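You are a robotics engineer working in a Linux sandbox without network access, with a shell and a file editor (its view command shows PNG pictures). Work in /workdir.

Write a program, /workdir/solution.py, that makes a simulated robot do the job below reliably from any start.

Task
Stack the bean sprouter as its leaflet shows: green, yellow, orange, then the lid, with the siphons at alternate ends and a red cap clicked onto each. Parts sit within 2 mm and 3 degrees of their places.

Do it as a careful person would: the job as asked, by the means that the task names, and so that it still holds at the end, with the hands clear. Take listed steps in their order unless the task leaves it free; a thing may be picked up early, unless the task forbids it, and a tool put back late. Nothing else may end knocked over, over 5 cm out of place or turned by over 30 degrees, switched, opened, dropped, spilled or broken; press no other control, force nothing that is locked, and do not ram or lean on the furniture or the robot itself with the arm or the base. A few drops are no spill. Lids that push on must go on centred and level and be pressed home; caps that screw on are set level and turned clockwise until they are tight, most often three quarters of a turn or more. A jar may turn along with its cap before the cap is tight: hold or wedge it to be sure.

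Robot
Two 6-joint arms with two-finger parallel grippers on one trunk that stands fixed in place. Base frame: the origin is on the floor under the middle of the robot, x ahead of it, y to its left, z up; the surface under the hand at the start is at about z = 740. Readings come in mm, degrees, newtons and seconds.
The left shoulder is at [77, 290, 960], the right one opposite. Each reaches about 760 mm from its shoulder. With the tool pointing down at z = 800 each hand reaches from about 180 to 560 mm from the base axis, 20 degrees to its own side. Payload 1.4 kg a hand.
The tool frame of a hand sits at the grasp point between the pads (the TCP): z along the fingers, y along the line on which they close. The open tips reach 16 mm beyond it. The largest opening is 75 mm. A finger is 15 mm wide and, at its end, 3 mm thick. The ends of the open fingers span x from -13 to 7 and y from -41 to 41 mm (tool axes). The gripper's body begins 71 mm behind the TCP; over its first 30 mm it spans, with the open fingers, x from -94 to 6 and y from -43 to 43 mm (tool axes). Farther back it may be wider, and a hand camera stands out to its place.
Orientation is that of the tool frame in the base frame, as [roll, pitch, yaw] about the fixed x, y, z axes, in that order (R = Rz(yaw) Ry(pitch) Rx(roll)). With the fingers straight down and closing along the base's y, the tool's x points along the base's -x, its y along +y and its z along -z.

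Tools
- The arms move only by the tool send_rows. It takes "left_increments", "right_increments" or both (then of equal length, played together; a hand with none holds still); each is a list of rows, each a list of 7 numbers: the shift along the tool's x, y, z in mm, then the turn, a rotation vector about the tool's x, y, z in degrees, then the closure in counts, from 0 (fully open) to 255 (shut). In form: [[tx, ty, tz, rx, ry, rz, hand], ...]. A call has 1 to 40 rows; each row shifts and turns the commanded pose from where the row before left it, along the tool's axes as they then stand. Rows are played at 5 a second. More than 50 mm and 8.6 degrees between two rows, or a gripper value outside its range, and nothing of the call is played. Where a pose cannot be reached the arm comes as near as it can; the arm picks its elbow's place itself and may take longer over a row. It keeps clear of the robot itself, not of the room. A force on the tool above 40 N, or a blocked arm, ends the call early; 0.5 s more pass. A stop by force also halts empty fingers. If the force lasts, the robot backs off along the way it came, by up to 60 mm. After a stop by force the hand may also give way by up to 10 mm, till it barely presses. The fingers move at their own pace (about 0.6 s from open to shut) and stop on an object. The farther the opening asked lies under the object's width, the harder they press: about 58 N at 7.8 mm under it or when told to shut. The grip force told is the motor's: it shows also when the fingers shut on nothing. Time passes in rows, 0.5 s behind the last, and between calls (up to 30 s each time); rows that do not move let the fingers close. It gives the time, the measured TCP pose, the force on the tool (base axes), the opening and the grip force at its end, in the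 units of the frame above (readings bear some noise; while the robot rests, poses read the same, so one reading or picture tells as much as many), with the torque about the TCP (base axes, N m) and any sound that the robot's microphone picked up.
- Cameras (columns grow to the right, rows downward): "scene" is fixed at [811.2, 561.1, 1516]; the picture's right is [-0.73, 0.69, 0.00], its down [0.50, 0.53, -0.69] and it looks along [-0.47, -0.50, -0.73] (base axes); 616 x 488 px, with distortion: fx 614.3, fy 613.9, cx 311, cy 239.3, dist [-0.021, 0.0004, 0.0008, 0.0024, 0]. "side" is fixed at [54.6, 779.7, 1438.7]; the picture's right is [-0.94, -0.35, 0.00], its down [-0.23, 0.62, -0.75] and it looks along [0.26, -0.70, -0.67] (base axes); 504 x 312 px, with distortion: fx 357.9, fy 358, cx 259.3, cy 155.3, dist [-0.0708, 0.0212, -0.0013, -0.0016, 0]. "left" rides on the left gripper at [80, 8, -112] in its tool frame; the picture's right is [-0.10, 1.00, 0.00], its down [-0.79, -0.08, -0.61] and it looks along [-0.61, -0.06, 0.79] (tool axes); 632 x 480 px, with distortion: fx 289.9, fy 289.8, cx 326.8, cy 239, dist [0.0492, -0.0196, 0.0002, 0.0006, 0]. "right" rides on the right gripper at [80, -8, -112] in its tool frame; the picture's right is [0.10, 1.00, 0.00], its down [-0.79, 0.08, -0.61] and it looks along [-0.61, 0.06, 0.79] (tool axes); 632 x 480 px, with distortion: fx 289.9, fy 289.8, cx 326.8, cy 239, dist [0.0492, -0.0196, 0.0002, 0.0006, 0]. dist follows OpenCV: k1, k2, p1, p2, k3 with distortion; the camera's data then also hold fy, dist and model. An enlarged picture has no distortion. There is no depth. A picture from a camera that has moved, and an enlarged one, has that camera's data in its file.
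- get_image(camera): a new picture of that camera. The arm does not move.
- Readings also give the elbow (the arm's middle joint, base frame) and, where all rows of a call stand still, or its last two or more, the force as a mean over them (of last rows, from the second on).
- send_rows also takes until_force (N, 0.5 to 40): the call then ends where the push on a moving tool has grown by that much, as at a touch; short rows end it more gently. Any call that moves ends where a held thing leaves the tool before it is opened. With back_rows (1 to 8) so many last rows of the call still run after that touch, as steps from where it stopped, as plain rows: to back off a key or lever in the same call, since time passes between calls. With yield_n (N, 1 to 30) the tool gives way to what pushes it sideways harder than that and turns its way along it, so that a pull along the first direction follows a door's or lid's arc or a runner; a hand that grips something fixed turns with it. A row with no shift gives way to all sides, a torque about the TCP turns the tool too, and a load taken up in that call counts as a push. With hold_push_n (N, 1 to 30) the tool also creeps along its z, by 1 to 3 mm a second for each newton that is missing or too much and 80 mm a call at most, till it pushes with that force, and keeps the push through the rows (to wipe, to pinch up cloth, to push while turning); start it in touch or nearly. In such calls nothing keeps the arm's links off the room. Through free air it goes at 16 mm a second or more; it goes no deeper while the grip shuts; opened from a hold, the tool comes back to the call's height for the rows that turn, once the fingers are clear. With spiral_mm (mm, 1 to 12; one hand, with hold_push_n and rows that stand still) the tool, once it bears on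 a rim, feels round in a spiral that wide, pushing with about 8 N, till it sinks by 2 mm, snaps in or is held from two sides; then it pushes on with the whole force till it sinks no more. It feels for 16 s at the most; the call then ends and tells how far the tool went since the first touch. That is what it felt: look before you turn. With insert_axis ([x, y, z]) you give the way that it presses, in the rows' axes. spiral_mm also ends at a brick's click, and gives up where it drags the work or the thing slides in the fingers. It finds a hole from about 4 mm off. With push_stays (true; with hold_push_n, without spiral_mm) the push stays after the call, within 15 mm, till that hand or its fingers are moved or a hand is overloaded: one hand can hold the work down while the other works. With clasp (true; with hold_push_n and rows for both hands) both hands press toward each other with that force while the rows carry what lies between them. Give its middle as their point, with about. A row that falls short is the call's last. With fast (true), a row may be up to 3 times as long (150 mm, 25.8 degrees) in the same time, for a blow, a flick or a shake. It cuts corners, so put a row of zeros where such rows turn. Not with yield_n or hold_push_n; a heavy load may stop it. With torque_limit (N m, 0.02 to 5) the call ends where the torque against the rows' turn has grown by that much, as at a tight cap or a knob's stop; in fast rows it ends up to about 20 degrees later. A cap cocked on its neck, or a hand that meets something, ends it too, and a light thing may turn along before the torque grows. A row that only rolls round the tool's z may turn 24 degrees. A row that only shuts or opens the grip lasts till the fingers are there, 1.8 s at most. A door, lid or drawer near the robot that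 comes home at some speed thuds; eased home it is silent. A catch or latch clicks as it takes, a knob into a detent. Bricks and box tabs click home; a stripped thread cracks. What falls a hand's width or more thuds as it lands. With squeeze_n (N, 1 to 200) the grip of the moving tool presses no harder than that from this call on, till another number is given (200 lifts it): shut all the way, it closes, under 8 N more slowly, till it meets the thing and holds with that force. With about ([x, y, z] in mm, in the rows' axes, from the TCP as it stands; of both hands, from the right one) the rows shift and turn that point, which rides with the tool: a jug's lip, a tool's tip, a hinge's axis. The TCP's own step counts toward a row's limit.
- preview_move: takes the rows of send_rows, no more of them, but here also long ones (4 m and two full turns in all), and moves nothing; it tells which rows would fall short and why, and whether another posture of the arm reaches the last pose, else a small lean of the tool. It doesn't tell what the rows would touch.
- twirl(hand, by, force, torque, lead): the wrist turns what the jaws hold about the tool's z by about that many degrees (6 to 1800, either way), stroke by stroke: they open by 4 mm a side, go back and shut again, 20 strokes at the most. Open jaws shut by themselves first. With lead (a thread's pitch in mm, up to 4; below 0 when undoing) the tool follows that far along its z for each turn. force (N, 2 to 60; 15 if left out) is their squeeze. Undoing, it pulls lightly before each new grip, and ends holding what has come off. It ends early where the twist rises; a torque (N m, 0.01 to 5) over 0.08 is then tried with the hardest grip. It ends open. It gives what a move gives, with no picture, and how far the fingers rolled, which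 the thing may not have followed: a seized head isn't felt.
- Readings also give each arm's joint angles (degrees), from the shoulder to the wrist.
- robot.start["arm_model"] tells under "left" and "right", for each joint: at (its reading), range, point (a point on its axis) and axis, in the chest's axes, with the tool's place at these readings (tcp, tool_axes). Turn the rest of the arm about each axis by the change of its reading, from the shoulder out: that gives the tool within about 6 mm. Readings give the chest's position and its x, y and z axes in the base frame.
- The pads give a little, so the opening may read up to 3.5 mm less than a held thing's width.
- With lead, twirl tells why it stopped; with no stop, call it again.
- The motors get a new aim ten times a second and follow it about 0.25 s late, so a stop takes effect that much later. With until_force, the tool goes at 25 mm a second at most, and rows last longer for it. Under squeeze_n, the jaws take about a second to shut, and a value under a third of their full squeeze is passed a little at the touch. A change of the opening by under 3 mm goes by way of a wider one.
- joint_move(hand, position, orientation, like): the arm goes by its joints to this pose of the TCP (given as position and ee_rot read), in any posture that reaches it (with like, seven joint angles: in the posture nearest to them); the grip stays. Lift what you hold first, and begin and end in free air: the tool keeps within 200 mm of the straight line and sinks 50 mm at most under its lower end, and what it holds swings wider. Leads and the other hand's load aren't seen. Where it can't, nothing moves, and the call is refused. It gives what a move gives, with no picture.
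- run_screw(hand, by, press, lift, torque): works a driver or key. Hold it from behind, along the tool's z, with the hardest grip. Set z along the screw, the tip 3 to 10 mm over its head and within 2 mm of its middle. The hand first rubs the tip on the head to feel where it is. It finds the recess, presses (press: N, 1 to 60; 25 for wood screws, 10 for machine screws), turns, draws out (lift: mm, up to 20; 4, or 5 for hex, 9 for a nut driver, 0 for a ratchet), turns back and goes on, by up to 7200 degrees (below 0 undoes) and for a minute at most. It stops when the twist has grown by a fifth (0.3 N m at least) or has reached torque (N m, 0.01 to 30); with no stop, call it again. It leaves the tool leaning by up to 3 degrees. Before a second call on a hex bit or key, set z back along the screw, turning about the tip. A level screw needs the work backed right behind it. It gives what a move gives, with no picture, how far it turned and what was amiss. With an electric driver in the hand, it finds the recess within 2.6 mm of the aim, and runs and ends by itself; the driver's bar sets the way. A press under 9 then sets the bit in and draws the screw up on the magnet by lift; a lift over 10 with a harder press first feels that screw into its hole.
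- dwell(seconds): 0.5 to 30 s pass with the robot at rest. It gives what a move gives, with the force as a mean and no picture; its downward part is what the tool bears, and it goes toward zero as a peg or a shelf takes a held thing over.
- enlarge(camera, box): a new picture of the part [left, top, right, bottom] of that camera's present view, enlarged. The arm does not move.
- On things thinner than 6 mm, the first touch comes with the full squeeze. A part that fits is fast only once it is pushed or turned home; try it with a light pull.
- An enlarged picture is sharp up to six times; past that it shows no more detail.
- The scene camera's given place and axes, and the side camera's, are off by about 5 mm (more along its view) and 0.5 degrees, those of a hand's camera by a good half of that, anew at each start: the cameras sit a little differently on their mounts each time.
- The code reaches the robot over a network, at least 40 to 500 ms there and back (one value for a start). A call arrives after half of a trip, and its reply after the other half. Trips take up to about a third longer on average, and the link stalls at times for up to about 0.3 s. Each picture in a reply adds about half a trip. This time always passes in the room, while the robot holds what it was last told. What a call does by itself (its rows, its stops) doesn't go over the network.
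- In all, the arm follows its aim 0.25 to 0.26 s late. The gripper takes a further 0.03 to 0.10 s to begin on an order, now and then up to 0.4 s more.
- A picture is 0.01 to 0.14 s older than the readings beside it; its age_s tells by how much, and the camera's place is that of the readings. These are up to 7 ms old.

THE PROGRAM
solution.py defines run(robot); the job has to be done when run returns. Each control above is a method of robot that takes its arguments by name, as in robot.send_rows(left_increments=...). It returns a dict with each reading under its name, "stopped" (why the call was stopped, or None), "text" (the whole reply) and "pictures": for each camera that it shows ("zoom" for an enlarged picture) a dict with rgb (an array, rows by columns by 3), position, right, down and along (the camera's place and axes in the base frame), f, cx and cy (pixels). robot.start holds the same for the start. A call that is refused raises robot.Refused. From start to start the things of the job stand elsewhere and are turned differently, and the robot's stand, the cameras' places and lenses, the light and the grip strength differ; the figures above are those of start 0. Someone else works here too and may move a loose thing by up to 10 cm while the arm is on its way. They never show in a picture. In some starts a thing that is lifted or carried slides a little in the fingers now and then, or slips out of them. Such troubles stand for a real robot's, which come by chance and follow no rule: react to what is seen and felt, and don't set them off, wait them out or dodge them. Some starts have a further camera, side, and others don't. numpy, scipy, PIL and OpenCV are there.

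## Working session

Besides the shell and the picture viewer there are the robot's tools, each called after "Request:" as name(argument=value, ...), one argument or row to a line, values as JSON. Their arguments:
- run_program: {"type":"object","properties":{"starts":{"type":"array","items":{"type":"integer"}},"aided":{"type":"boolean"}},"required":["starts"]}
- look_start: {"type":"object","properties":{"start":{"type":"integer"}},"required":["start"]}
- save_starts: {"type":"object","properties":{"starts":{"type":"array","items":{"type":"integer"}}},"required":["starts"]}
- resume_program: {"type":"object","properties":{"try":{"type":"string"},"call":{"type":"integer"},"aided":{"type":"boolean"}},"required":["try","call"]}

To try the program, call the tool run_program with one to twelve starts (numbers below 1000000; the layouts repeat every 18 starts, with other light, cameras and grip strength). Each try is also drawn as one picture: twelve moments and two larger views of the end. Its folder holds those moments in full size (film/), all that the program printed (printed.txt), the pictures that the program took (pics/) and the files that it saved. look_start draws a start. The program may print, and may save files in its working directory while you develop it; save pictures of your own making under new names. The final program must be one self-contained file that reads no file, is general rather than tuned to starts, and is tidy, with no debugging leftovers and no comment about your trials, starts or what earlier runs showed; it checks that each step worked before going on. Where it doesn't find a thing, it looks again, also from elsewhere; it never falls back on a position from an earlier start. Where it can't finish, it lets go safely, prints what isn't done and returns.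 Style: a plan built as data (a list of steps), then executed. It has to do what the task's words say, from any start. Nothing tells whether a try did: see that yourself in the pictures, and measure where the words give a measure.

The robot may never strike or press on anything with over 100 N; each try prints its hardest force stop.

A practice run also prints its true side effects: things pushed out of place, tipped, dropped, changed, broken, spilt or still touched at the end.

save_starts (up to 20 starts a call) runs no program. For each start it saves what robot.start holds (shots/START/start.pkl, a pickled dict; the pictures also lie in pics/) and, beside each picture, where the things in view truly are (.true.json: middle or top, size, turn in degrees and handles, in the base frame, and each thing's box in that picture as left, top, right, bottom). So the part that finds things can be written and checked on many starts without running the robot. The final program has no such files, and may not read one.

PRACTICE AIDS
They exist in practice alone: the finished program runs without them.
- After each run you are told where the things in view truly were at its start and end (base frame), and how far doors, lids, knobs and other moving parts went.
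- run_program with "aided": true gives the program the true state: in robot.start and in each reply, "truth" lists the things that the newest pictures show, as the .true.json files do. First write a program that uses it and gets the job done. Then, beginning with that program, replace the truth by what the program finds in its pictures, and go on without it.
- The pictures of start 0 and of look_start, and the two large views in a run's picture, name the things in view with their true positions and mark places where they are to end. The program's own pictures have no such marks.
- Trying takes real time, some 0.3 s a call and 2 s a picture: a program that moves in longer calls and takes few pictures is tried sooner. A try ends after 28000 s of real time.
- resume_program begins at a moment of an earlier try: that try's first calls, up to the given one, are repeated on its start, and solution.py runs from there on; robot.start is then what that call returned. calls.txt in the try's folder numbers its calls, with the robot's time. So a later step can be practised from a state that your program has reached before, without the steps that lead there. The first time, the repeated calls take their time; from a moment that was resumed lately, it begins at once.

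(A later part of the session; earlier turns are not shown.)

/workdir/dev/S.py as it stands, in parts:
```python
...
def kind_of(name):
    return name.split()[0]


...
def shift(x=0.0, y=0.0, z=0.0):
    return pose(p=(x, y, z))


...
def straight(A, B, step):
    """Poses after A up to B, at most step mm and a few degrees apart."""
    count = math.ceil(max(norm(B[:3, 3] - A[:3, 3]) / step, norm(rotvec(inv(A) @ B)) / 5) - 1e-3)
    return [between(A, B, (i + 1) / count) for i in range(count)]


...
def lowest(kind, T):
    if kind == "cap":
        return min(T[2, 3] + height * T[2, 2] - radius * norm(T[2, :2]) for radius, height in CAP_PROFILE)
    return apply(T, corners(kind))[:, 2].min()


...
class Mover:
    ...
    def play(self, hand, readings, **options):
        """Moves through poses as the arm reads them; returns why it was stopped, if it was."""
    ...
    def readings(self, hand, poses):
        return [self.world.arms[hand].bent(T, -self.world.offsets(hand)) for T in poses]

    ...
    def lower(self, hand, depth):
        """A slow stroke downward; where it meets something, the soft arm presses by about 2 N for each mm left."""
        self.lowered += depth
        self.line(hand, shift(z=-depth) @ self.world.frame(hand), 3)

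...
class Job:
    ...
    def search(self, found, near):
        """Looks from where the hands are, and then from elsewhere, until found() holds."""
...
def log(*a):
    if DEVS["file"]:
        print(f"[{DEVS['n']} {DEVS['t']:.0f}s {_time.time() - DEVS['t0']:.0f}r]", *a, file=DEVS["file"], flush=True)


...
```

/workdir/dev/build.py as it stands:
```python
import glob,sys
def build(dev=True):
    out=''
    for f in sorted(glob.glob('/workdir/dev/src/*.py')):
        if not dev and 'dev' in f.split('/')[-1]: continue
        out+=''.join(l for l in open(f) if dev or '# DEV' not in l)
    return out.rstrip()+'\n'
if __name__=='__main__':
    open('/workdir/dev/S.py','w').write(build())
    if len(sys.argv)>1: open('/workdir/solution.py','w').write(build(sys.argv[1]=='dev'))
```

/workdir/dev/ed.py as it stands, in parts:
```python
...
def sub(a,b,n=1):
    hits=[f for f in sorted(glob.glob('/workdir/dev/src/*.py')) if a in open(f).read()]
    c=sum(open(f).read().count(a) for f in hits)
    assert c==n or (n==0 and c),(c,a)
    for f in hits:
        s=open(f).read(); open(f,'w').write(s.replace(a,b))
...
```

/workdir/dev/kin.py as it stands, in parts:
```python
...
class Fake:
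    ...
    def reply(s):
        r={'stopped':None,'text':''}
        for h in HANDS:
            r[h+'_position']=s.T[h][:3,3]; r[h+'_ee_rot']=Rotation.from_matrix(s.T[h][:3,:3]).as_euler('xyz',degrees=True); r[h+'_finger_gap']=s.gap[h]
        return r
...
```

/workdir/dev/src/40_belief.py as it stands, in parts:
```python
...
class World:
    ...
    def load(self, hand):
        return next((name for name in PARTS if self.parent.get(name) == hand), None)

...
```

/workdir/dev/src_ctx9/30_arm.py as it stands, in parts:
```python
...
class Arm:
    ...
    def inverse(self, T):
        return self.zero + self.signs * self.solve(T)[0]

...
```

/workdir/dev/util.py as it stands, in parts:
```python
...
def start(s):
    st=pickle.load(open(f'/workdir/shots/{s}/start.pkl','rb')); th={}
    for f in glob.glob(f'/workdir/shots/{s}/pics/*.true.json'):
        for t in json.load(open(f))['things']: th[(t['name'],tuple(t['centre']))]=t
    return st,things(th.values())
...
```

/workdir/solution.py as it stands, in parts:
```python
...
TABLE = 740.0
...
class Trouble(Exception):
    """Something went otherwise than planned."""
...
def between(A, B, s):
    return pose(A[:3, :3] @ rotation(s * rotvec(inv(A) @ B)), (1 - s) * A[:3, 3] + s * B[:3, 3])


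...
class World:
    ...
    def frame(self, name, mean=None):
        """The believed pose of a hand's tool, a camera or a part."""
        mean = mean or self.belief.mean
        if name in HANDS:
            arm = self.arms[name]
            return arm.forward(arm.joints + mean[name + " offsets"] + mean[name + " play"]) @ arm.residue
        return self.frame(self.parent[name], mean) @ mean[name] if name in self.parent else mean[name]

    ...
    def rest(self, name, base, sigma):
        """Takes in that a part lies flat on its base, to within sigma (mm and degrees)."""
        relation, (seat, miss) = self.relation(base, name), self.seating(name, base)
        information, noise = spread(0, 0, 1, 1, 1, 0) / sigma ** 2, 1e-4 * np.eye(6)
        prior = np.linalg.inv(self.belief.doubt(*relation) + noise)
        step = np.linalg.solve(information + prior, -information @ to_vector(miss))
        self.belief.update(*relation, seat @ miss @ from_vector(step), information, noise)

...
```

```bash
cd /workdir && python3 - <<'E'
import glob,re,numpy as np
out=[]
for f in sorted(glob.glob('runs/03[0-9]_*/log.txt')+glob.glob('runs/04[3-4]_*/log.txt')):
    seq=[]
    for l in open(f):
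        if 'loosened' in l or 'reconsid' in l: continue
        if ' fit' in l:
            if seq: last=seq
            seq=[]; continue
        m=re.search(r'rows (\w+) (\d+) \[([^\]]*)\] F \[([^\]]*)\]',l)
        if m:
            seq.append((int(m[2]),[float(x) for x in m[3].split()],[float(x) for x in m[4].split()])); continue
        m=re.search(r'\] miss \[([^\]]*)\]',l)
        if m:
            s=last
            out.append((round(max(x[1][2] for x in s)-s[-1][1][2],1),max(x[2][2] for x in s),float(m[1].split()[2]),f[5:20]))
a=np.array([o[:3] for o in out]); print(len(a),np.percentile(a,[50,90,99,100],axis=0).T)
print(sorted(out)[-6:]); print(sorted(out,key=lambda o:o[1])[-6:])
E
cd dev; ./lg 45_5001 0 2000 fit | grep -n "FUMBLE" -A12 | grep -v "watch\|route\|loosened" | cut -c1-110 | sed -n 1,50p
```

```text
1166 [[ 0.3  2.3  4.3  7.5]
 [ 0.6  1.4  2.1  2.7]
 [12.2 18.  19.2 20.6]]
[(4.8, 0.2, 10.9, '038_start96/log'), (5.0, 0.9, 17.4, '032_start4000/l'), (5.1, -0.3, 10.1, '032_start4000/l'), (5.4, 1.2, 6.4, '033_start51/log'), (5.8, 1.0, 9.9, '034_start47/log'), (7.5, 0.4, 9.4, '030_start1010/l')]
[(2.2, 2.2, 17.5, '030_start1009/l'), (1.5, 2.2, 17.7, '038_start88/log'), (0.0, 2.3, 18.4, '030_start1009/l'), (0.0, 2.3, 17.6, '034_start50/log'), (1.8, 2.5, 16.2, '036_start81/log'), (2.5, 2.7, 16.8, '030_start1009/l')]
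44:45 FUMBLE 1 1
45-45 rows left 2 [464.6 102.7 845.1] F [-0.9 0.2 0.3] gap 2 
46-46 rows left 7 [446.5 107.6 834.5] F [3.4 -0.5 15.6] gap 2 
47-47 rows left 8 [446.3 109.5 833.4] F [3.9 0.4 20.3] gap 2 
48-48 rows left 9 [445.7 108.3 831.7] F [0.6 2.4 24.3] gap 2 
49-49 rows left 9 [445.2 109 830.7] F [0.2 1.4 27.2] gap 2 
50-50 rows left 9 [445.1 107.4 830.2] F [3.1 1.2 29.3] gap 2 
--
173:212 FUMBLE 1 1
174-212 rows right 2 [440.7 6.5 872.7] F [0.2 -0.9 0.3] gap 2.3 
175-213 rows right 8 [443.8 4.7 870.2] F [1.5 1.9 14.2] gap 2.3 
176-214 rows right 8 [445.7 4.2 868.6] F [-4.2 -2.8 17.8] gap 2.3 
177-215 rows right 8 [446.6 3.7 866.7] F [-2.6 -1.1 26.1] gap 2.3 
178-216 rows right 9 [446.5 3.6 865.2] F [-5.4 -2 26.8] gap 2.3 
179-217 rows right 9 [446.6 3.1 861.3] F [-3.6 -1.7 29.4] gap 2.3 
--
336:423 FUMBLE 1 1
337-423 rows left 2 [380.4 35.9 917.9] F [-2.7 1.4 -0.5] gap 0.1 
338-423 PRINT orange onto yellow: orange has left the fingers
339-426 fallen left orange [0.92 0.91 0.91 0.9 0.9 0.9] 0.62 4 true [454 45 877] 2 tilt 5 err [-0.2 5.1 1]
340-427 siphon orange 1
341-429 MOVE orange left cost 1.3 base yellow grasp [-2.9 53.5 36.6] lean 10 q [24 37 76 56 90 27] [25 38 74 5
344-431 rows right 11 [409.7 -147.8 1007.9] F [-1.5 -0.1 -0.8] gap 15.4 
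346-435 rows left 32 [450.1 98 925.1] F [2 -1.9 1.2] gap 25.2 
347-437 rows left 3 [449.8 101 912.9] F [3.8 -2.1 1.6] gap 25.2 
348-438 rows left 1 [451.5 98.9 914.9] F [-3.1 1.3 -0.6] gap 25.2 
--
441:581 FUMBLE 1 1
442-581 rows right 2 [448.7 64.5 938.1] F [-2.9 -4 -0.3] gap 12.8 
443-582 rows right 9 [450.5 58 936.4] F [0.1 2.7 12] gap 12.9 
444-583 rows right 9 [452.8 60 935.5] F [-2.8 0.5 12.4] gap 12.9 
445-584 rows right 9 [453.4 60.7 935.3] F [-3.6 1.1 15.1] gap 12.9 
446-585 rows right 9 [453.4 60.3 934.8] F [-2.5 2.4 17.2] gap 12.9 
447-586 rows right 9 [452.7 60.6 934.1] F [-2.9 0.1 17.5] gap 12.9 
```

```bash
cd /workdir/dev && grep -n "def note" -A22 src/40_belief.py; grep -n "self.gap\|self.reading" src/30_arm.py; cat ed.py; python3 - <<'E'
import pickle,glob
s=pickle.load(open(sorted(glob.glob('/workdir/shots/*/start.pkl'))[0],'rb')); print([k for k in s])
E
```

```text
133:    def note(self, reply):
134-        """Takes in new readings; the farther an arm went, the less is known of its errors."""
135-        self.listen(reply)
136-        for hand, arm in self.arms.items():
137-            before = arm.joints
138-            arm.read(reply)
139-            moved = np.abs(arm.joints - before)
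140-            self.belief.loosen(hand + " offsets", spread(0.02, 0.025, 0.035, 0.055, 0.05, 0.04) * moved.sum())
141-            self.belief.fade(hand + " play", np.exp(-moved - 0.05 * moved.sum()), self.PLAY)
142-
143-    def attach(self, name, hand):
144-        """From now on the part rides with the hand, or with None stays where it is."""
145-        function, names = self.relation(hand, name)
146-        mean = self.belief.mean
147-        self.belief.replace(name, function(mean), self.belief.slope(function, names, mean))
148-        self.parent.pop(name, None)
149-        if hand:
150-            self.parent[name] = hand
151-            self.carried.add(name)
152-
153-    def join(self, name, base):
154-        """Notes a part as placed; what is covered needs no more watching."""
155-        self.base_of[name] = base
29:        self.reading, self.gap = pose(R, reply[self.hand + "_position"]), reply[self.hand + "_finger_gap"]
30:        self.joints = self.inverse(self.reading)
31:        self.residue = inv(self.forward(self.joints)) @ self.reading
import glob
def sub(a,b,n=1):
    hits=[f for f in sorted(glob.glob('/workdir/dev/src/*.py')) if a in open(f).read()]
    c=sum(open(f).read().count(a) for f in hits)
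    assert c==n or (n==0 and c),(c,a)
    for f in hits:
        s=open(f).read(); open(f,'w').write(s.replace(a,b))
def span(a,b,new):
    hits=[f for f in sorted(glob.glob('/workdir/dev/src/*.py')) if a in open(f).read()]
    assert len(hits)==1,(hits,a)
    s=open(hits[0]).read(); assert s.count(a)==1,a; i=s.index(a); j=s.index(b,i+1) if b else len(s)
    open(hits[0],'w').write(s[:i]+new+s[j:])
['stopped', 'text', 'time_s', 'left_position', 'left_ee_rot', 'left_ft_force', 'left_wrist_torque', 'left_finger_gap', 'left_gripper_force', 'left_joint angles', 'left_elbow', 'right_position', 'right_ee_rot', 'right_ft_force', 'right_wrist_torque', 'right_finger_gap', 'right_gripper_force', 'right_joint angles', 'right_elbow', 'chest position', 'chest axes', 'pictures', 'arm_model']
```

```bash
cd /workdir/dev && sed -n 26,32p src/30_arm.py && python3 - <<'E'
from ed import sub
sub('''        self.joints = self.inverse(self.reading)
''','''        self.push = reply[self.hand + "_ft_force"][2]
        self.joints = self.inverse(self.reading)
''')
sub('''            now = self.world.frame(hand)
            aim = between(T, now, 0.35 if repeat else 0)
''','''            now, push = self.world.frame(hand), arm.push
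            aim = between(T, now, 0.35 if repeat else 0)
''')
sub('''            if norm((self.world.frame(hand) - T)[:3, 3] * (1, 1, 0.3)) < tolerance + 0.1 * repeat:
                return
''','''            rest = (self.world.frame(hand) - T)[:3, 3]
            if rest[2] > 3 and arm.push > push + 9:
                self.lowered += rest[2]
                raise Trouble(f"the {hand} hand met something on its way down")
            if norm(rest * (1, 1, 0.3)) < tolerance + 0.1 * repeat:
                return
''')
E
python3 build.py dev && cd .. && python3 -m py_compile solution.py && echo ok
```

```text
    def read(self, reply):
        R = Rotation.from_euler("xyz", reply[self.hand + "_ee_rot"], degrees=True).as_matrix()
        self.reading, self.gap = pose(R, reply[self.hand + "_position"]), reply[self.hand + "_finger_gap"]
        self.joints = self.inverse(self.reading)
        self.residue = inv(self.forward(self.joints)) @ self.reading

ok
```

Request:
run_program(
  starts=[5000,5001,5002,7003],
  aided=true,
)

```text
start 5000: the program ran to its end; ended at 189 s after 156 calls; force stops 14, the hardest at 46 N; side effects: none; picture: runs/046_start5000/film.png
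truly, at the start (base frame, mm): sprouter drip dish middle [443.0, 119.0, 763.0], turned -87.0 degrees; green seed tray middle [304.0, 316.0, 762.0], turned -90.0 degrees; yellow seed tray middle [528.0, -79.0, 762.0], turned -116.0 degrees; orange seed tray middle [492.0, 330.0, 762.0], turned -86.0 degrees; sprouter lid middle [356.0, -91.0, 756.0], turned -85.0 degrees; siphon cap middle [311.0, 134.0, 750.0], turned -7.0 degrees; siphon cap middle [292.0, 57.0, 750.0], turned -94.0 degrees; siphon cap middle [256.0, -20.0, 750.0], turned -49.0 degrees; cone disc middle [314.0, -325.0, 771.0], turned -90.0 degrees; cone disc middle [404.0, -325.0, 771.0], turned -90.0 degrees; red sealing ring middle [504.0, -320.0, 761.0], turned -90.0 degrees; cone disc middle [314.0, -420.0, 771.0], turned -90.0 degrees; cone disc middle [404.0, -420.0, 771.0], turned -90.0 degrees; drying board middle [414.0, -420.0, 760.0], turned -90.0 degrees; drum hood middle [504.0, -420.0, 777.0], turned -90.0 degrees; cone disc middle [314.0, -515.0, 771.0], turned -90.0 degrees
truly, at the end (base frame, mm): sprouter drip dish middle [445.0, 119.0, 763.0], turned -87.0 degrees; green seed tray middle [306.0, 310.0, 762.0], turned -90.0 degrees; yellow seed tray middle [528.0, -79.0, 762.0], turned -116.0 degrees; orange seed tray middle [492.0, 330.0, 762.0], turned -86.0 degrees; sprouter lid middle [356.0, -91.0, 756.0], turned -85.0 degrees; siphon cap middle [311.0, 134.0, 750.0], turned -7.0 degrees; siphon cap middle [292.0, 57.0, 750.0], turned -94.0 degrees; siphon cap middle [256.0, -20.0, 750.0], turned -49.0 degrees; sprouter leaflet middle [751.0, 188.0, 873.0], turned -83.0 degrees
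commanded pose is now the measured one
green onto dish: the left hand was stopped: stopped in row 9 (left hand): the force on the tool passed its limit at 42 N (the readings are from after the stop); the commanded pose is now the measured one
green onto dish: the left hand was stopped: stopped in row 10 (left hand): the force on the tool passed its limit at 40 N (the readings are from after the stop); the commanded pose is now the measured one
green onto dish: the left hand was stopped: stopped in row 10 (left hand): the force on the tool passed its limit at 43 N (the readings are from after the stop); the commanded pose is now the measured one
green onto dish: the left hand was stopped: stopped in row 2 (left hand): the force on the tool passed its limit at 43 N (the readings are from after the stop); the commanded pose is now the measured one
green onto dish: the left hand was stopped: stopped in row 2 (left hand): the force on the tool passed its limit at 45 N (the readings are from after the stop); the commanded pose is now the measured one
green onto dish: the left hand was stopped: stopped in row 10 (left hand): the force on the tool passed its limit at 46 N (the readings are from after the stop); the commanded pose is now the measured one
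green onto dish: the left hand was stopped: stopped in row 10 (left hand): the force on the tool passed its limit at 42 N (the readings are from after the stop); the commanded pose is now the measured one
green onto dish: the left hand was stopped: stopped in row 10 (left hand): the force on the tool passed its limit at 40 N (the readings are from after the stop); the commanded pose is now the measured one
green onto dish: the left hand was stopped: stopped in row 10 (left hand): the force on the tool passed its limit at 40 N (the readings are from after the stop); the commanded pose is now the measured one
green onto dish: the left hand was stopped: stopped in row 2 (left hand): the force on the tool passed its limit at 45 N (the readings are from after the stop); the commanded pose is now the measured one
Giving up: too many attempts
withdrawing: the left hand was stopped: stopped in row 2 (left hand): the force on the tool passed its limit at 46 N (the readings are from after the stop); the commanded pose is now the measured one
Not done: green onto dish
Not done: cap onto green
Not done: yellow onto green
Not done: cap onto yellow
Not done: orange onto yellow
Not done: cap onto orange
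Not done: lid onto orange

start 5001: the program ran to its end; ended at 740 s after 637 calls; force stops 0; side effects: none; picture: runs/046_start5001/film.png
truly, at the start (base frame, mm): sprouter drip dish middle [452.0, 57.0, 763.0], turned 1.0 degrees; green seed tray middle [307.0, 257.0, 762.0], turned -97.0 degrees; yellow seed tray middle [512.0, -161.0, 762.0], turned -120.0 degrees; orange seed tray middle [472.0, 301.0, 762.0], turned 108.0 degrees; sprouter lid middle [314.0, -252.0, 756.0], turned 81.0 degrees; siphon cap middle [307.0, 27.0, 750.0], turned -160.0 degrees; siphon cap middle [289.0, 87.0, 750.0], turned -161.0 degrees; siphon cap middle [333.0, -43.0, 750.0], turned -3.0 degrees; cone disc middle [264.0, -425.0, 771.0], turned -90.0 degrees; cone disc middle [354.0, -425.0, 771.0], turned -90.0 degrees; red sealing ring middle [454.0, -420.0, 761.0], turned -90.0 degrees; sprouter leaflet middle [716.0, 71.0, 873.0], turned -91.0 degrees; cone disc middle [264.0, -520.0, 771.0], turned -90.0 degrees; cone disc middle [354.0, -520.0, 771.0], turned -90.0 degrees; drying board middle [364.0, -520.0, 760.0], turned -90.0 degrees
truly, at the end (base frame, mm): sprouter drip dish middle [452.0, 57.0, 763.0], turned 1.0 degrees; green seed tray middle [451.0, 57.0, 800.0], turned -179.0 degrees; yellow seed tray middle [451.0, 56.0, 836.0], turned 1.0 degrees; orange seed tray middle [451.0, 56.0, 872.0], turned -179.0 degrees; sprouter lid middle [451.0, 56.0, 902.0], turned 1.0 degrees; sprouter leaflet middle [716.0, 71.0, 873.0], turned -91.0 degrees; cone disc middle [354.0, -425.0, 771.0], turned -90.0 degrees; cone disc middle [264.0, -425.0, 771.0], turned -90.0 degrees
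green onto dish: the left hand met something on its way down
green on dish: 0.9 mm and 0.2 degrees off
cap on green: clicked
yellow onto green: the right hand met something on its way down
yellow on green: 0.7 mm and 0.1 degrees off
cap onto yellow: cap 2 not seen where expected
cap on yellow: clicked
orange onto yellow: orange has left the fingers
orange on yellow: 0.9 mm and 0.2 degrees off
cap on orange: clicked
lid onto orange: lid has left the fingers
lid on orange: 0.4 mm and 0.0 degrees off
The sprouter is stacked.

start 5002: the program ran to its end; ended at 588 s after 388 calls; force stops 14, the hardest at 44 N; side effects: none; picture: runs/046_start5002/film.png
truly, at the start (base frame, mm): sprouter drip dish middle [385.0, 158.0, 763.0], turned -2.0 degrees; green seed tray middle [251.0, 314.0, 762.0], turned -87.0 degrees; yellow seed tray middle [459.0, -17.0, 762.0], turned 99.0 degrees; orange seed tray middle [507.0, 369.0, 762.0], turned 91.0 degrees; sprouter lid middle [258.0, -40.0, 756.0], turned -86.0 degrees; siphon cap middle [276.0, 99.0, 750.0], turned -22.0 degrees; siphon cap middle [207.0, 120.0, 750.0], turned -8.0 degrees; siphon cap middle [282.0, 180.0, 750.0], turned -170.0 degrees; cone disc middle [264.0, -325.0, 771.0], turned -90.0 degrees; cone disc middle [354.0, -325.0, 771.0], turned -90.0 degrees; red sealing ring middle [454.0, -320.0, 761.0], turned -90.0 degrees; sprouter leaflet middle [659.0, 38.0, 873.0], turned -93.0 degrees; cone disc middle [264.0, -420.0, 771.0], turned -90.0 degrees; cone disc middle [354.0, -420.0, 771.0], turned -90.0 degrees
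truly, at the end (base frame, mm): sprouter drip dish middle [385.0, 158.0, 763.0], turned -2.0 degrees; green seed tray middle [385.0, 158.0, 800.0], turned -1.0 degrees; yellow seed tray middle [460.0, -17.0, 762.0], turned 99.0 degrees; orange seed tray middle [507.0, 369.0, 762.0], turned 91.0 degrees; sprouter lid middle [258.0, -40.0, 756.0], turned -86.0 degrees; siphon cap middle [427.0, 157.0, 801.0], turned -22.0 degrees; siphon cap middle [207.0, 120.0, 750.0], turned -8.0 degrees; siphon cap middle [356.0, 29.0, 750.0], turned -170.0 degrees; sprouter leaflet middle [659.0, 38.0, 873.0], turned -93.0 degrees; cone disc middle [264.0, -325.0, 771.0], turned -90.0 degrees; cone disc middle [354.0, -325.0, 771.0], turned -90.0 degrees; red sealing ring middle [454.0, -320.0, 761.0], turned -90.0 degrees; cone disc middle [264.0, -420.0, 771.0], turned -90.0 degrees; cone disc middle [354.0, -420.0, 771.0], turned -90.0 degrees; drying board middle [364.0, -420.0, 760.0], turned -90.0 degrees; drum hood middle [454.0, -420.0, 777.0], turned -90.0 degrees
adings are from after the stop); the commanded pose is now the measured one
yellow onto green: the left hand was stopped: stopped in row 6 (left hand): the force on the tool passed its limit at 44 N (the readings are from after the stop); the commanded pose is now the measured one
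yellow onto green: the left hand was stopped: stopped in row 6 (left hand): the force on the tool passed its limit at 42 N (the readings are from after the stop); the commanded pose is now the measured one
yellow onto green: the left hand was stopped: stopped in row 6 (left hand): the force on the tool passed its limit at 42 N (the readings are from after the stop); the commanded pose is now the measured one
yellow onto green: the left hand was stopped: stopped in row 6 (left hand): the force on the tool passed its limit at 44 N (the readings are from after the stop); the commanded pose is now the measured one
yellow onto green: the left hand was stopped: stopped in row 7 (left hand): the force on the tool passed its limit at 41 N (the readings are from after the stop); the commanded pose is now the measured one
yellow onto green: the left hand was stopped: stopped in row 6 (left hand): the force on the tool passed its limit at 43 N (the readings are from after the stop); the commanded pose is now the measured one
yellow onto green: the left hand was stopped: stopped in row 6 (left hand): the force on the tool passed its limit at 42 N (the readings are from after the stop); the commanded pose is now the measured one
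yellow onto green: the left hand was stopped: stopped in row 6 (left hand): the force on the tool passed its limit at 42 N (the readings are from after the stop); the commanded pose is now the measured one
yellow onto green: the left hand was stopped: stopped in row 6 (left hand): the force on the tool passed its limit at 44 N (the readings are from after the stop); the commanded pose is now the measured one
yellow onto green: the left hand was stopped: stopped in row 6 (left hand): the force on the tool passed its limit at 41 N (the readings are from after the stop); the commanded pose is now the measured one
Giving up: too many attempts
withdrawing: the left hand was stopped: stopped in row 7 (left hand): the force on the tool passed its limit at 41 N (the readings are from after the stop); the commanded pose is now the measured one
Not done: yellow onto green
Not done: cap onto yellow
Not done: orange onto yellow
Not done: cap onto orange
Not done: lid onto orange

start 7003: the program ran to its end; ended at 958 s after 791 calls; force stops 0; side effects: none; picture: runs/046_start7003/film.png
truly, at the start (base frame, mm): sprouter drip dish middle [476.0, -39.0, 763.0], turned -167.0 degrees; green seed tray middle [293.0, 165.0, 762.0], turned -97.0 degrees; yellow seed tray middle [440.0, -337.0, 762.0], turned 178.0 degrees; orange seed tray middle [485.0, 204.0, 762.0], turned 108.0 degrees; sprouter lid middle [307.0, -167.0, 756.0], turned -95.0 degrees; siphon cap middle [235.0, 60.0, 750.0], turned -2.0 degrees; siphon cap middle [248.0, -13.0, 750.0], turned 37.0 degrees; siphon cap middle [323.0, 7.0, 750.0], turned -93.0 degrees; cone disc middle [354.0, -475.0, 771.0], turned -90.0 degrees; cone disc middle [264.0, -475.0, 771.0], turned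 -90.0 degrees; red sealing ring middle [454.0, -470.0, 761.0], turned -90.0 degrees; cone disc middle [354.0, -570.0, 771.0], turned -90.0 degrees; drying board middle [364.0, -570.0, 760.0], turned -90.0 degrees; drum hood middle [454.0, -570.0, 777.0], turned -90.0 degrees; sprouter leaflet middle [695.0, -36.0, 873.0], turned -96.0 degrees
truly, at the end (base frame, mm): sprouter drip dish middle [476.0, -39.0, 763.0], turned -167.0 degrees; green seed tray middle [476.0, -39.0, 800.0], turned 13.0 degrees; yellow seed tray middle [477.0, -39.0, 836.0], turned -167.0 degrees; orange seed tray middle [477.0, -38.0, 872.0], turned 13.0 degrees; sprouter lid middle [477.0, -38.0, 902.0], turned -167.0 degrees; siphon cap middle [436.0, -48.0, 837.0], turned -109.0 degrees; siphon cap middle [518.0, -29.0, 873.0], turned -40.0 degrees; siphon cap middle [517.0, -29.0, 801.0], turned -171.0 degrees; sprouter leaflet middle [695.0, -36.0, 873.0], turned -96.0 degrees
green onto dish: green not seen where expected
green on dish: 0.6 mm and 0.0 degrees off
cap on green: clicked
yellow on green: 0.4 mm and 0.1 degrees off
cap on yellow: clicked
orange on yellow: 0.4 mm and 0.1 degrees off
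cap on orange: clicked
lid on orange: 0.8 mm and 0.1 degrees off
The sprouter is stacked.
```

```bash
cd /workdir/dev && ./lg 46_5000 40 75 "watch|route" | cut -c1-200; echo; ./lg 46_5002 0 2000 "watch|route" | grep -n "FUMBLE\|PRINT" | cut -c1-150 | head -12
```

```text
40 fit#97 left dish sup 0.00 seen 0.33 sur 0 sc 1.3 d [-0.1 0 0 0 0 0] true [443 119 763] -87 tilt 0 err [-0.1 4.3 0.2]
40 fit#98 left green sup 0.84 seen 0.63 sur 0.4 sc 1.8 d [0 0 0 0 0 0] true [444 126 835] 93 tilt 2 err [-2.7 -3 2.5]
40 fit#99 right dish sup 0.83 seen 0.76 sur 0.7 sc 2.1 d [-0.4 0 0.1 0 -0.1 0] true [443 119 763] -87 tilt 0 err [-0.1 3.9 0.3]
40 fit#100 right green sup 0.67 seen 0.68 sur 2.5 sc 2.1 d [7.4 -2 -1.7 1.3 0.1 0.2] true [444 126 835] 93 tilt 2 err [-0.7 4.5 0.7]
40 fit#101 scene dish sup 0.86 seen 0.69 sur 0.6 sc 1.9 d [0.4 -0.6 0.9 0.1 0.1 0] true [443 119 763] -87 tilt 0 err [-0.4 5.5 1.2]
40 fit#102 scene green sup 0.83 seen 0.88 sur 1.5 sc 2 d [1.8 -1.9 -0.2 0.1 0.2 0.1] true [444 126 835] 93 tilt 2 err [-1.1 5 1.6]
40 fit#103 side dish sup 0.93 seen 0.69 sur 0.4 sc 1.2 d [0.7 0.5 1.1 0 0.1 0] true [443 119 763] -87 tilt 0 err [-1.9 5.9 1.3]
40 fit#104 side green sup 0.97 seen 0.54 sur 1 sc 1.2 d [1.8 1.1 2.3 0 -0.1 -0.1] true [444 126 835] 93 tilt 2 err [-3.2 6.4 3.2]
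40 fit#105 left green sup 0.87 seen 0.63 sur 0.3 sc 1.8 d [0.1 -0.4 -0.5 -0.6 -0.2 0] true [444 126 835] 93 tilt 2 err [-1.8 4.9 0.4]
40 fit#106 right dish sup 0.85 seen 0.76 sur 0.5 sc 2.1 d [-0.4 0.2 0.3 0 -0.1 0] true [443 119 763] -87 tilt 0 err [-1.5 4.8 0.5]
40 fit#107 right dish sup 0.85 seen 0.76 sur 0.3 sc 2.1 d [-0.4 0.2 0.3 0 -0.2 0] true [443 119 763] -87 tilt 0 err [-1.5 4.8 0.5]
40 fit#108 right green sup 0.70 seen 0.68 sur 0.3 sc 2.1 d [0.5 -0.3 -0.4 0.2 0.1 0] true [444 126 835] 93 tilt 2 err [-1.7 5.4 0.6]
40 fit#109 right green sup 0.72 seen 0.68 sur 0.1 sc 2.1 d [0.6 -0.3 -0.4 0.2 0.1 0] true [444 126 835] 93 tilt 2 err [-1.6 5.5 0.5]
40 fit#110 scene green sup 0.87 seen 0.88 sur 0.4 sc 2 d [0 -0.3 0.5 0.1 0.3 0.1] true [444 126 835] 93 tilt 2 err [-1.7 5 1.4]
40 fit#111 scene green sup 0.89 seen 0.88 sur 0.1 sc 2 d [0 -0.3 0.5 0 0.3 0.1] true [444 126 835] 93 tilt 2 err [-1.7 5 1.4]
41 rows left 2 [391.8 96.4 839.6] F [-2.5 1.4 -0.1] gap 2.6 
42 FUMBLE 1 1
42 rows left 2 [391.4 95.9 838.4] F [1.7 0 -0.4] gap 1.9 
43 rows left 8 [391 107.1 831.6] F [0.5 -3.7 15.6] gap 1.9 
43 PRINT green onto dish: the left hand met something on its way down
45 rows right 15 [184.9 61.5 944.4] F [0.3 -3.3 -0.3] gap 74.8 
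48 rows left 40 [362.8 317.3 823.8] F [-0.2 -0.9 0.2] gap 1.9 
49 rows left 2 [362.6 316.7 806.3] F [0.5 -0.8 0.1] gap 1.9 
50 fit#112 left green sup 0.18 seen 0.63 sur 0.7 sc 1.8 d [-0.2 -0.1 -0.5 0.1 0 0] true [310 313 773] -90 tilt 1 err [-7.7 10.7 20.4]
50 fit#113 left orange sup 0.83 seen 0.75 sur 1.4 sc 1.4 d [-3.6 -3 -0.8 -0.2 0 0.3] true [492 330 762] -86 tilt 0 err [-6.7 10 -0.8]
50 fit#114 left green sup 0.59 seen 0.57 sur 1.4 sc 1.8 d [4 -0.8 -1.4 0.9 0.1 0.1] true [310 313 773] -90 tilt 1 err [-6.5 3.9 19.5]
50 fit#115 left orange sup 0.82 seen 0.75 sur 0.5 sc 1.4 d [0.1 -0.1 0.2 0.1 -0.2 -0.1] true [492 330 762] -86 tilt 0 err [-4.4 6.5 0.2]
50 fit#116 left orange sup 0.81 seen 0.75 sur 0.3 sc 1.4 d [0.2 -0.2 0.3 0.1 -0.3 -0.1] true [492 330 762] -86 tilt 0 err [-4.4 6.4 0.2]
51 rows left 1 [358.7 318.2 800.3] F [0.5 -0.9 -0.2] gap 1.9 
52 rows left 10 [357.8 317.2 793] F [1 0.7 4] gap 1.9 stopped in row 10 (left hand): the force on the tool passed its limit at 43 N (the readings are from after the stop)
52 PRINT green onto dish: the left hand was stopped: stopped in row 10 (left hand): the force on the tool passed its limit at 43 N (the readings are from after the stop);
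54 rows left 5 [357.5 316.7 826.6] F [-0.6 -0.2 -2.2] gap 1.9 
56 rows right 7 [319.4 128 941.3] F [-1.5 -3.5 -1.9] gap 74.8 
58 rows left 7 [358.3 316.3 813] F [0 1.1 0.3] gap 1.9 
59 fit#117 left green sup 0.13 seen 0.63 sur 0.4 sc 1.8 d [-0.1 0 -0.1 0 0 0] true [306 312 781] -90 tilt 1 err [-6 8.3 20.2]
59 fit#118 left orange sup 0.82 seen 0.75 sur 0.6 sc 1.4 d [0.8 0 0.1 0.1 -0.2 -0.2] true [492 330 762] -86 tilt 0 err [-4.2 5.8 0.1]
59 fit#119 left green sup 0.54 seen 0.62 sur 4.1 sc 1.8 d [5.6 2.4 -9.5 4.1 -7.8 -0.3] true [306 312 781] -90 tilt 1 err [-5 5.7 10.6]
59 fit#120 left orange sup 0.83 seen 0.75 sur 0.3 sc 1.4 d [0.1 0 0.1 0 -0.1 -0.1] true [492 330 762] -86 tilt 0 err [-4.3 6.5 0]
59 fit#121 left orange sup 0.83 seen 0.75 sur 0.2 sc 1.4 d [0.1 -0.1 0.1 0.1 -0.2 -0.1] true [492 330 762] -86 tilt 0 err [-4.4 6.5 0.1]
60 rows left 2 [358.7 317.2 799.8] F [-0.2 0.2 0.3] gap 1.9 
61 rows left 9 [358.6 316 792.6] F [0.9 0.4 6.1] gap 1.9 stopped in row 9 (left hand): the force on the tool passed its limit at 40 N (the readings are from after the sto
61 PRINT green onto dish: the left hand was stopped: stopped in row 9 (left hand): the force on the tool passed its limit at 40 N (the readings are from after the stop); 
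63 rows left 5 [358.2 316.2 827] F [0 0 -2.5] gap 1.9 
65 rows left 7 [358.5 318.1 812.7] F [0 -0.6 0.4] gap 1.9 
66 fit#122 left green sup 0.15 seen 0.63 sur 0.4 sc 1.8 d [-0.1 -0.1 -0.2 0 0 0] true [306 313 781] -90 tilt 1 err [-5.8 9 19.9]
66 fit#123 left orange sup 0.81 seen 0.75 sur 0.6 sc 1.4 d [-0.9 -0.1 0.2 0 0 0.1] true [492 330 762] -86 tilt 0 err [-4.4 7.4 0.2]
66 fit#124 left green sup 0.50 seen 0.63 sur 3.9 sc 1.8 d [5.3 2.5 -8.8 4.2 -7.4 -0.3] true [306 313 781] -90 tilt 1 err [-4.8 5.8 10.9]
66 fit#125 left orange sup 0.81 seen 0.75 sur 0.3 sc 1.4 d [0.1 -0.1 0.1 0 -0.1 0] true [492 330 762] -86 tilt 0 err [-4.5 6.5 0.1]
66 fit#126 left orange sup 0.83 seen 0.75 sur 0.2 sc 1.4 d [0.1 -0.1 0.2 0 -0.2 -0.1] true [492 330 762] -86 tilt 0 err [-4.5 6.5 0.1]
67 rows left 2 [359.1 317.3 801.7] F [-0.2 0.5 1.1] gap 1.9 
68 rows left 10 [358.2 316.1 792.5] F [0.9 1.6 5.4] gap 1.9 stopped in row 10 (left hand): the force on the tool passed its limit at 44 N (the readings are from after the
68 PRINT green onto dish: the left hand was stopped: stopped in row 10 (left hand): the force on the tool passed its limit at 44 N (the readings are from after the stop);
70 rows left 5 [356.6 315.5 827] F [0.7 0.1 -2.3] gap 1.9 
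72 rows left 7 [359.4 317.3 812.8] F [0 0.7 0.6] gap 1.9 
73 fit#127 left green sup 0.08 seen 0.63 sur 0.2 sc 1.8 d [0.1 0 0.1 0 0 0] true [307 313 781] -89 tilt 1 err [-5.8 7.6 20]
73 fit#128 left orange sup 0.83 seen 0.76 sur 0.5 sc 1.4 d [1.2 -0.4 0 0 -0.1 -0.2] true [492 330 762] -86 tilt 0 err [-4.7 5.4 0]
73 fit#129 left green sup 0.50 seen 0.62 sur 3.8 sc 1.8 d [6 2.6 -7.3 4.5 -8.7 -0.4] true [307 313 781] -89 tilt 1 err [-4.5 5.4 12.2]
73 fit#130 left orange sup 0.82 seen 0.76 sur 0.3 sc 1.4 d [0.1 -0.1 0.1 0 -0.1 0] true [492 330 762] -86 tilt 0 err [-4.5 6.5 0.1]
73 fit#131 left orange sup 0.84 seen 0.76 sur 0.2 sc 1.4 d [0.1 -0.1 0.2 0.1 -0.1 -0.1] true [492 330 762] -86 tilt 0 err [-4.5 6.4 0.1]
74 rows left 2 [358.6 317.2 800.4] F [0.7 0 1] gap 1.9 
75 rows left 9 [358.5 316.4 792.2] F [2.5 1 4.6] gap 1.9 stopped in row 9 (left hand): the force on the tool passed its limit at 42 N (the readings are from after the sto
75 PRINT green onto dish: the left hand was stopped: stopped in row 9 (left hand): the force on the tool passed its limit at 42 N (the readings are from after the stop); 

131:48 FUMBLE 1 1
133:48 PRINT green onto dish: green has left the fingers
309:102 PRINT green on dish: 0.4 mm and 0.1 degrees off
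530:223 PRINT cap on green: clicked
588:256 FUMBLE 1 1
591:257 PRINT yellow onto green: the left hand met something on its way down
604:270 PRINT yellow onto green: the left hand was stopped: stopped in row 6 (left hand): the force on the tool passed its limit at 43 N (the readings
614:278 PRINT yellow onto green: the left hand was stopped: stopped in row 7 (left hand): the force on the tool passed its limit at 44 N (the readings
624:286 PRINT yellow onto green: the left hand was stopped: stopped in row 7 (left hand): the force on the tool passed its limit at 41 N (the readings
634:294 PRINT yellow onto green: the left hand was stopped: stopped in row 6 (left hand): the force on the tool passed its limit at 44 N (the readings
644:302 PRINT yellow onto green: the left hand was stopped: stopped in row 6 (left hand): the force on the tool passed its limit at 42 N (the readings
654:310 PRINT yellow onto green: the left hand was stopped: stopped in row 6 (left hand): the force on the tool passed its limit at 42 N (the readings
```

View /workdir/runs/046_start5000/film.png

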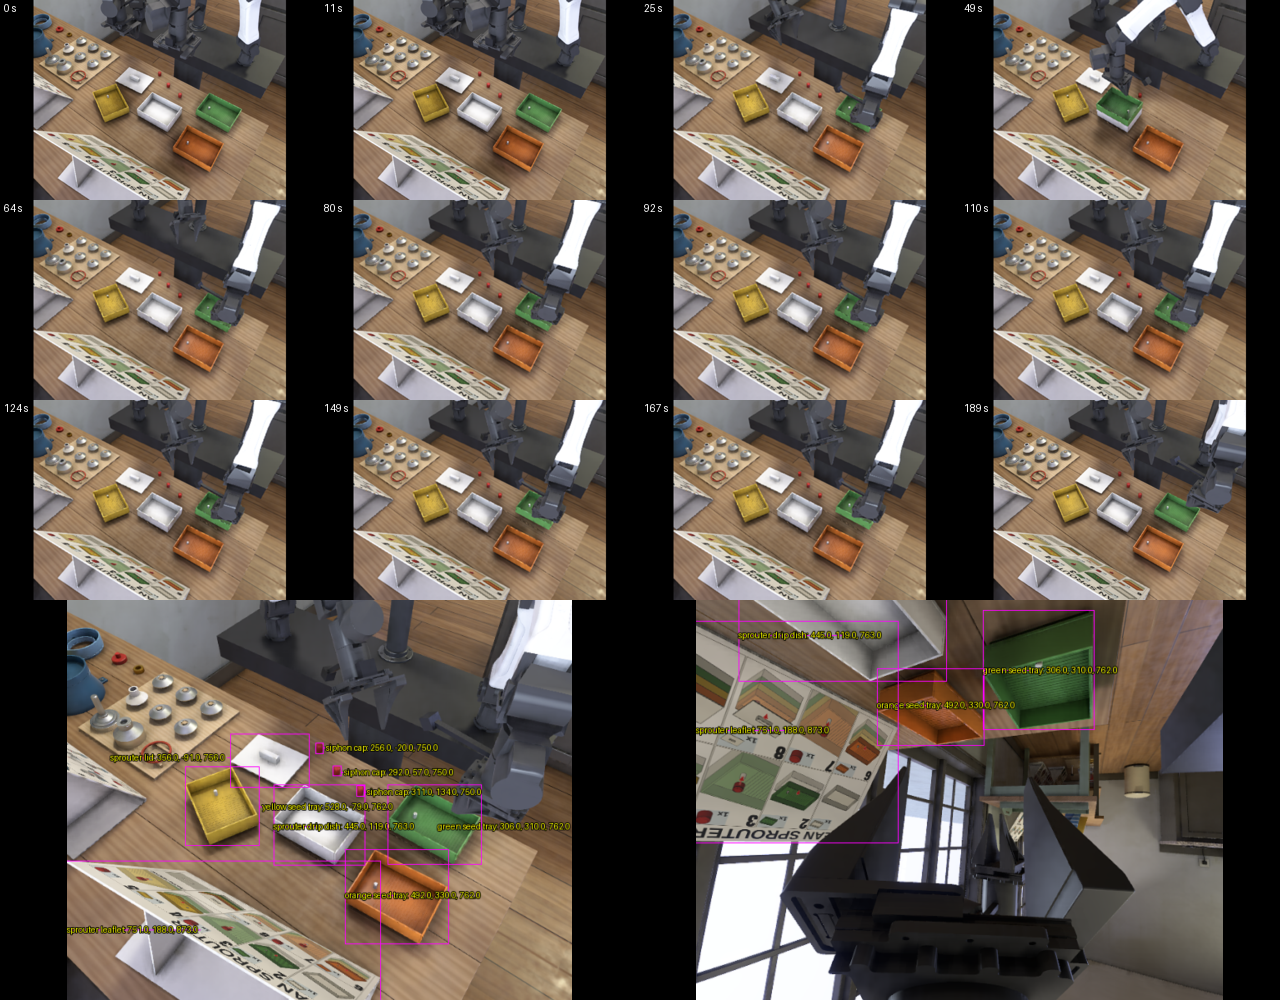

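```bash
cd /workdir/dev && sed -n 380,402p src/80_job.py && python3 - <<'E'
from ed import sub
sub('''    def rise(self, hand, least=0.0''','''    def touch(self, hand, depth, force):
        """A stroke downward that ends where it meets something; tells whether it did."""
        now = self.world.frame(hand)
        return bool(self.play(hand, self.readings(hand, straight(now, shift(z=-depth) @ now, 3)), until_force=force))

    def rise(self, hand, least=0.0''')
sub('''            self.mover.lower(hand, max(lowest(kind_of(name), world.frame(name)) - floor, 0) + 1.5)
''','''            if self.mover.touch(hand, max(lowest(kind_of(name), world.frame(name)) - floor, 0) + 1.5, 18):
                break
''')
E
```

```text
    def withdraw(self):
        """Lets go of what is held and takes both hands clear of everything."""
        for count in range(3):
            try:
                for hand in filter(self.world.load, HANDS) if count else ():
                    self.abandon(hand)
                self.recover()
                for hand in HANDS[::-1] if count % 2 else HANDS:
                    self.mover.park(hand)
                return
            except self.troubles as trouble:
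                print(f"withdrawing: {trouble}")

    def abandon(self, hand):
        """Lowers a load that can't be taken back until it rests on something, and lets go."""
        now, name = self.world.frame(hand), self.world.load(hand)
        down = shift(z=TABLE - lowest(kind_of(name), self.world.frame(name))) @ now
        self.mover.play(hand, self.mover.readings(hand, straight(now, down, 5)), until_force=8)
        self.release(hand)


def run(robot):
    robot = spy(robot)  # DEV
```

```bash
cd /workdir/dev && python3 - <<'E'
from ed import sub
sub('''        now, name = self.world.frame(hand), self.world.load(hand)
        down = shift(z=TABLE - lowest(kind_of(name), self.world.frame(name))) @ now
        self.mover.play(hand, self.mover.readings(hand, straight(now, down, 5)), until_force=8)
''','''        name = self.world.load(hand)
        self.mover.touch(hand, lowest(kind_of(name), self.world.frame(name)) - TABLE, 8)
''')
E
python3 build.py dev && cd .. && python3 -m py_compile solution.py && echo ok
```

```text
ok
```

Request:
run_program(
  starts=[5000,5002,5003],
  aided=true,
)

```text
start 5000: the program ran to its end; ended at 705 s after 712 calls; force stops 0; side effects: none; picture: runs/047_start5000/film.png
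truly, at the start (base frame, mm): sprouter drip dish middle [443.0, 119.0, 763.0], turned -87.0 degrees; green seed tray middle [304.0, 316.0, 762.0], turned -90.0 degrees; yellow seed tray middle [528.0, -79.0, 762.0], turned -116.0 degrees; orange seed tray middle [492.0, 330.0, 762.0], turned -86.0 degrees; sprouter lid middle [356.0, -91.0, 756.0], turned -85.0 degrees; siphon cap middle [311.0, 134.0, 750.0], turned -7.0 degrees; siphon cap middle [292.0, 57.0, 750.0], turned -94.0 degrees; siphon cap middle [256.0, -20.0, 750.0], turned -49.0 degrees; cone disc middle [314.0, -325.0, 771.0], turned -90.0 degrees; cone disc middle [404.0, -325.0, 771.0], turned -90.0 degrees; red sealing ring middle [504.0, -320.0, 761.0], turned -90.0 degrees; cone disc middle [314.0, -420.0, 771.0], turned -90.0 degrees; cone disc middle [404.0, -420.0, 771.0], turned -90.0 degrees; drying board middle [414.0, -420.0, 760.0], turned -90.0 degrees; drum hood middle [504.0, -420.0, 777.0], turned -90.0 degrees; cone disc middle [314.0, -515.0, 771.0], turned -90.0 degrees
truly, at the end (base frame, mm): sprouter drip dish middle [445.0, 119.0, 763.0], turned -87.0 degrees; green seed tray middle [445.0, 120.0, 800.0], turned 92.0 degrees; yellow seed tray middle [445.0, 120.0, 836.0], turned -88.0 degrees; orange seed tray middle [445.0, 119.0, 872.0], turned 92.0 degrees; sprouter lid middle [445.0, 119.0, 902.0], turned -88.0 degrees; siphon cap middle [443.0, 162.0, 801.0], turned 25.0 degrees; siphon cap middle [447.0, 78.0, 837.0], turned 104.0 degrees; siphon cap middle [443.0, 161.0, 873.0], turned -105.0 degrees; sprouter leaflet middle [751.0, 188.0, 873.0], turned -83.0 degrees; cone disc middle [314.0, -325.0, 771.0], turned -90.0 degrees; cone disc middle [404.0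, -325.0, 771.0], turned -90.0 degrees; red sealing ring middle [504.0, -320.0, 761.0], turned -90.0 degrees
green onto dish: the left hand met something on its way down
green on dish: 0.7 mm and 0.0 degrees off
cap on green: clicked
yellow onto green: the right hand met something on its way down
yellow on green: 0.6 mm and 0.0 degrees off
cap on yellow: clicked
orange onto yellow: the left hand met something on its way down
orange on yellow: 0.9 mm and 0.0 degrees off
cap on orange: clicked
lid onto orange: lid has left the fingers
lid on orange: 0.8 mm and 0.1 degrees off
The sprouter is stacked.

start 5002: the program ran to its end; ended at 439 s after 287 calls; force stops 0; side effects: none; picture: runs/047_start5002/film.png
truly, at the start (base frame, mm): sprouter drip dish middle [385.0, 158.0, 763.0], turned -2.0 degrees; green seed tray middle [251.0, 314.0, 762.0], turned -87.0 degrees; yellow seed tray middle [459.0, -17.0, 762.0], turned 99.0 degrees; orange seed tray middle [507.0, 369.0, 762.0], turned 91.0 degrees; sprouter lid middle [258.0, -40.0, 756.0], turned -86.0 degrees; siphon cap middle [276.0, 99.0, 750.0], turned -22.0 degrees; siphon cap middle [207.0, 120.0, 750.0], turned -8.0 degrees; siphon cap middle [282.0, 180.0, 750.0], turned -170.0 degrees; cone disc middle [264.0, -325.0, 771.0], turned -90.0 degrees; cone disc middle [354.0, -325.0, 771.0], turned -90.0 degrees; red sealing ring middle [454.0, -320.0, 761.0], turned -90.0 degrees; sprouter leaflet middle [659.0, 38.0, 873.0], turned -93.0 degrees; cone disc middle [264.0, -420.0, 771.0], turned -90.0 degrees; cone disc middle [354.0, -420.0, 771.0], turned -90.0 degrees
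truly, at the end (base frame, mm): sprouter drip dish middle [266.0, 306.0, 763.0], turned -81.0 degrees; green seed tray middle [267.0, 305.0, 800.0], turned -81.0 degrees; yellow seed tray middle [459.0, -17.0, 762.0], turned 99.0 degrees; orange seed tray middle [507.0, 369.0, 762.0], turned 91.0 degrees; sprouter lid middle [258.0, -40.0, 756.0], turned -86.0 degrees; siphon cap middle [276.0, 99.0, 750.0], turned -22.0 degrees; siphon cap middle [207.0, 120.0, 750.0], turned -8.0 degrees; siphon cap middle [196.0, 250.0, 750.0], turned -73.0 degrees; red sealing ring middle [454.0, -320.0, 761.0], turned -90.0 degrees; drum hood middle [454.0, -420.0, 777.0], turned -90.0 degrees; cone disc middle [354.0, -325.0, 771.0], turned -90.0 degrees; cone disc middle [354.0, -420.0, 771.0], turned -90.0 degrees; separator leaflet middle [653.0, -450.0, 873.0], turned -90.0 degrees; drying board middle [364.0, -420.0, 760.0], turned -90.0 degrees; drum base middle [454.0, -520.0, 793.0], turned -90.0 degrees; cone disc middle [264.0, -325.0, 771.0], turned -90.0 degrees
green onto dish: the left hand met something on its way down
green onto dish: green has left the fingers
green onto dish: can't find dish
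green onto dish: can't find dish
Giving up: too many attempts
Not done: green onto dish
Not done: cap onto green
Not done: yellow onto green
Not done: cap onto yellow
Not done: orange onto yellow
Not done: cap onto orange
Not done: lid onto orange

start 5003: the program ran to its end; ended at 583 s after 635 calls; force stops 0; side effects: none; picture: runs/047_start5003/film.png
truly, at the start (base frame, mm): sprouter drip dish middle [384.0, -4.0, 763.0], turned -63.0 degrees; green seed tray middle [289.0, 234.0, 762.0], turned 14.0 degrees; yellow seed tray middle [479.0, -204.0, 762.0], turned -90.0 degrees; orange seed tray middle [465.0, 296.0, 762.0], turned -101.0 degrees; sprouter lid middle [319.0, -210.0, 756.0], turned 116.0 degrees; siphon cap middle [253.0, 107.0, 750.0], turned -93.0 degrees; siphon cap middle [195.0, 48.0, 750.0], turned 104.0 degrees; siphon cap middle [205.0, -5.0, 750.0], turned 34.0 degrees; cone disc middle [264.0, -425.0, 771.0], turned -90.0 degrees; cone disc middle [354.0, -425.0, 771.0], turned -90.0 degrees; red sealing ring middle [454.0, -420.0, 761.0], turned -90.0 degrees; cone disc middle [264.0, -520.0, 771.0], turned -90.0 degrees; cone disc middle [354.0, -520.0, 771.0], turned -90.0 degrees; drying board middle [364.0, -520.0, 760.0], turned -90.0 degrees; drum hood middle [454.0, -520.0, 777.0], turned -90.0 degrees
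truly, at the end (base frame, mm): sprouter drip dish middle [384.0, -4.0, 763.0], turned -63.0 degrees; green seed tray middle [384.0, -4.0, 800.0], turned -63.0 degrees; yellow seed tray middle [384.0, -4.0, 836.0], turned 117.0 degrees; orange seed tray middle [383.0, -4.0, 872.0], turned -63.0 degrees; sprouter lid middle [383.0, -4.0, 902.0], turned 117.0 degrees; siphon cap middle [403.0, -41.0, 873.0], turned -155.0 degrees; cone disc middle [354.0, -425.0, 771.0], turned -90.0 degrees; cone disc middle [264.0, -425.0, 771.0], turned -90.0 degrees; red sealing ring middle [454.0, -420.0, 761.0], turned -90.0 degrees; sprouter leaflet middle [678.0, 9.0, 873.0], turned -91.0 degrees; cone disc middle [354.0, -520.0, 771.0], turned -90.0 degrees; cone disc middle [264.0, -520.0, 771.0], turned -90.0 degrees; drum hood middle [454.0, -520.0, 777.0], turned -90.0 degrees; drying board middle [364.0, -520.0, 760.0], turned -90.0 degrees
green onto dish: the left hand met something on its way down
green on dish: 0.6 mm and 0.1 degrees off
cap on green: clicked
yellow on green: 0.7 mm and 0.1 degrees off
cap on yellow: clicked
orange onto yellow: orange has left the fingers
orange on yellow: 0.5 mm and 0.2 degrees off
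cap on orange: clicked
lid on orange: 0.4 mm and 0.0 degrees off
The sprouter is stacked.
```

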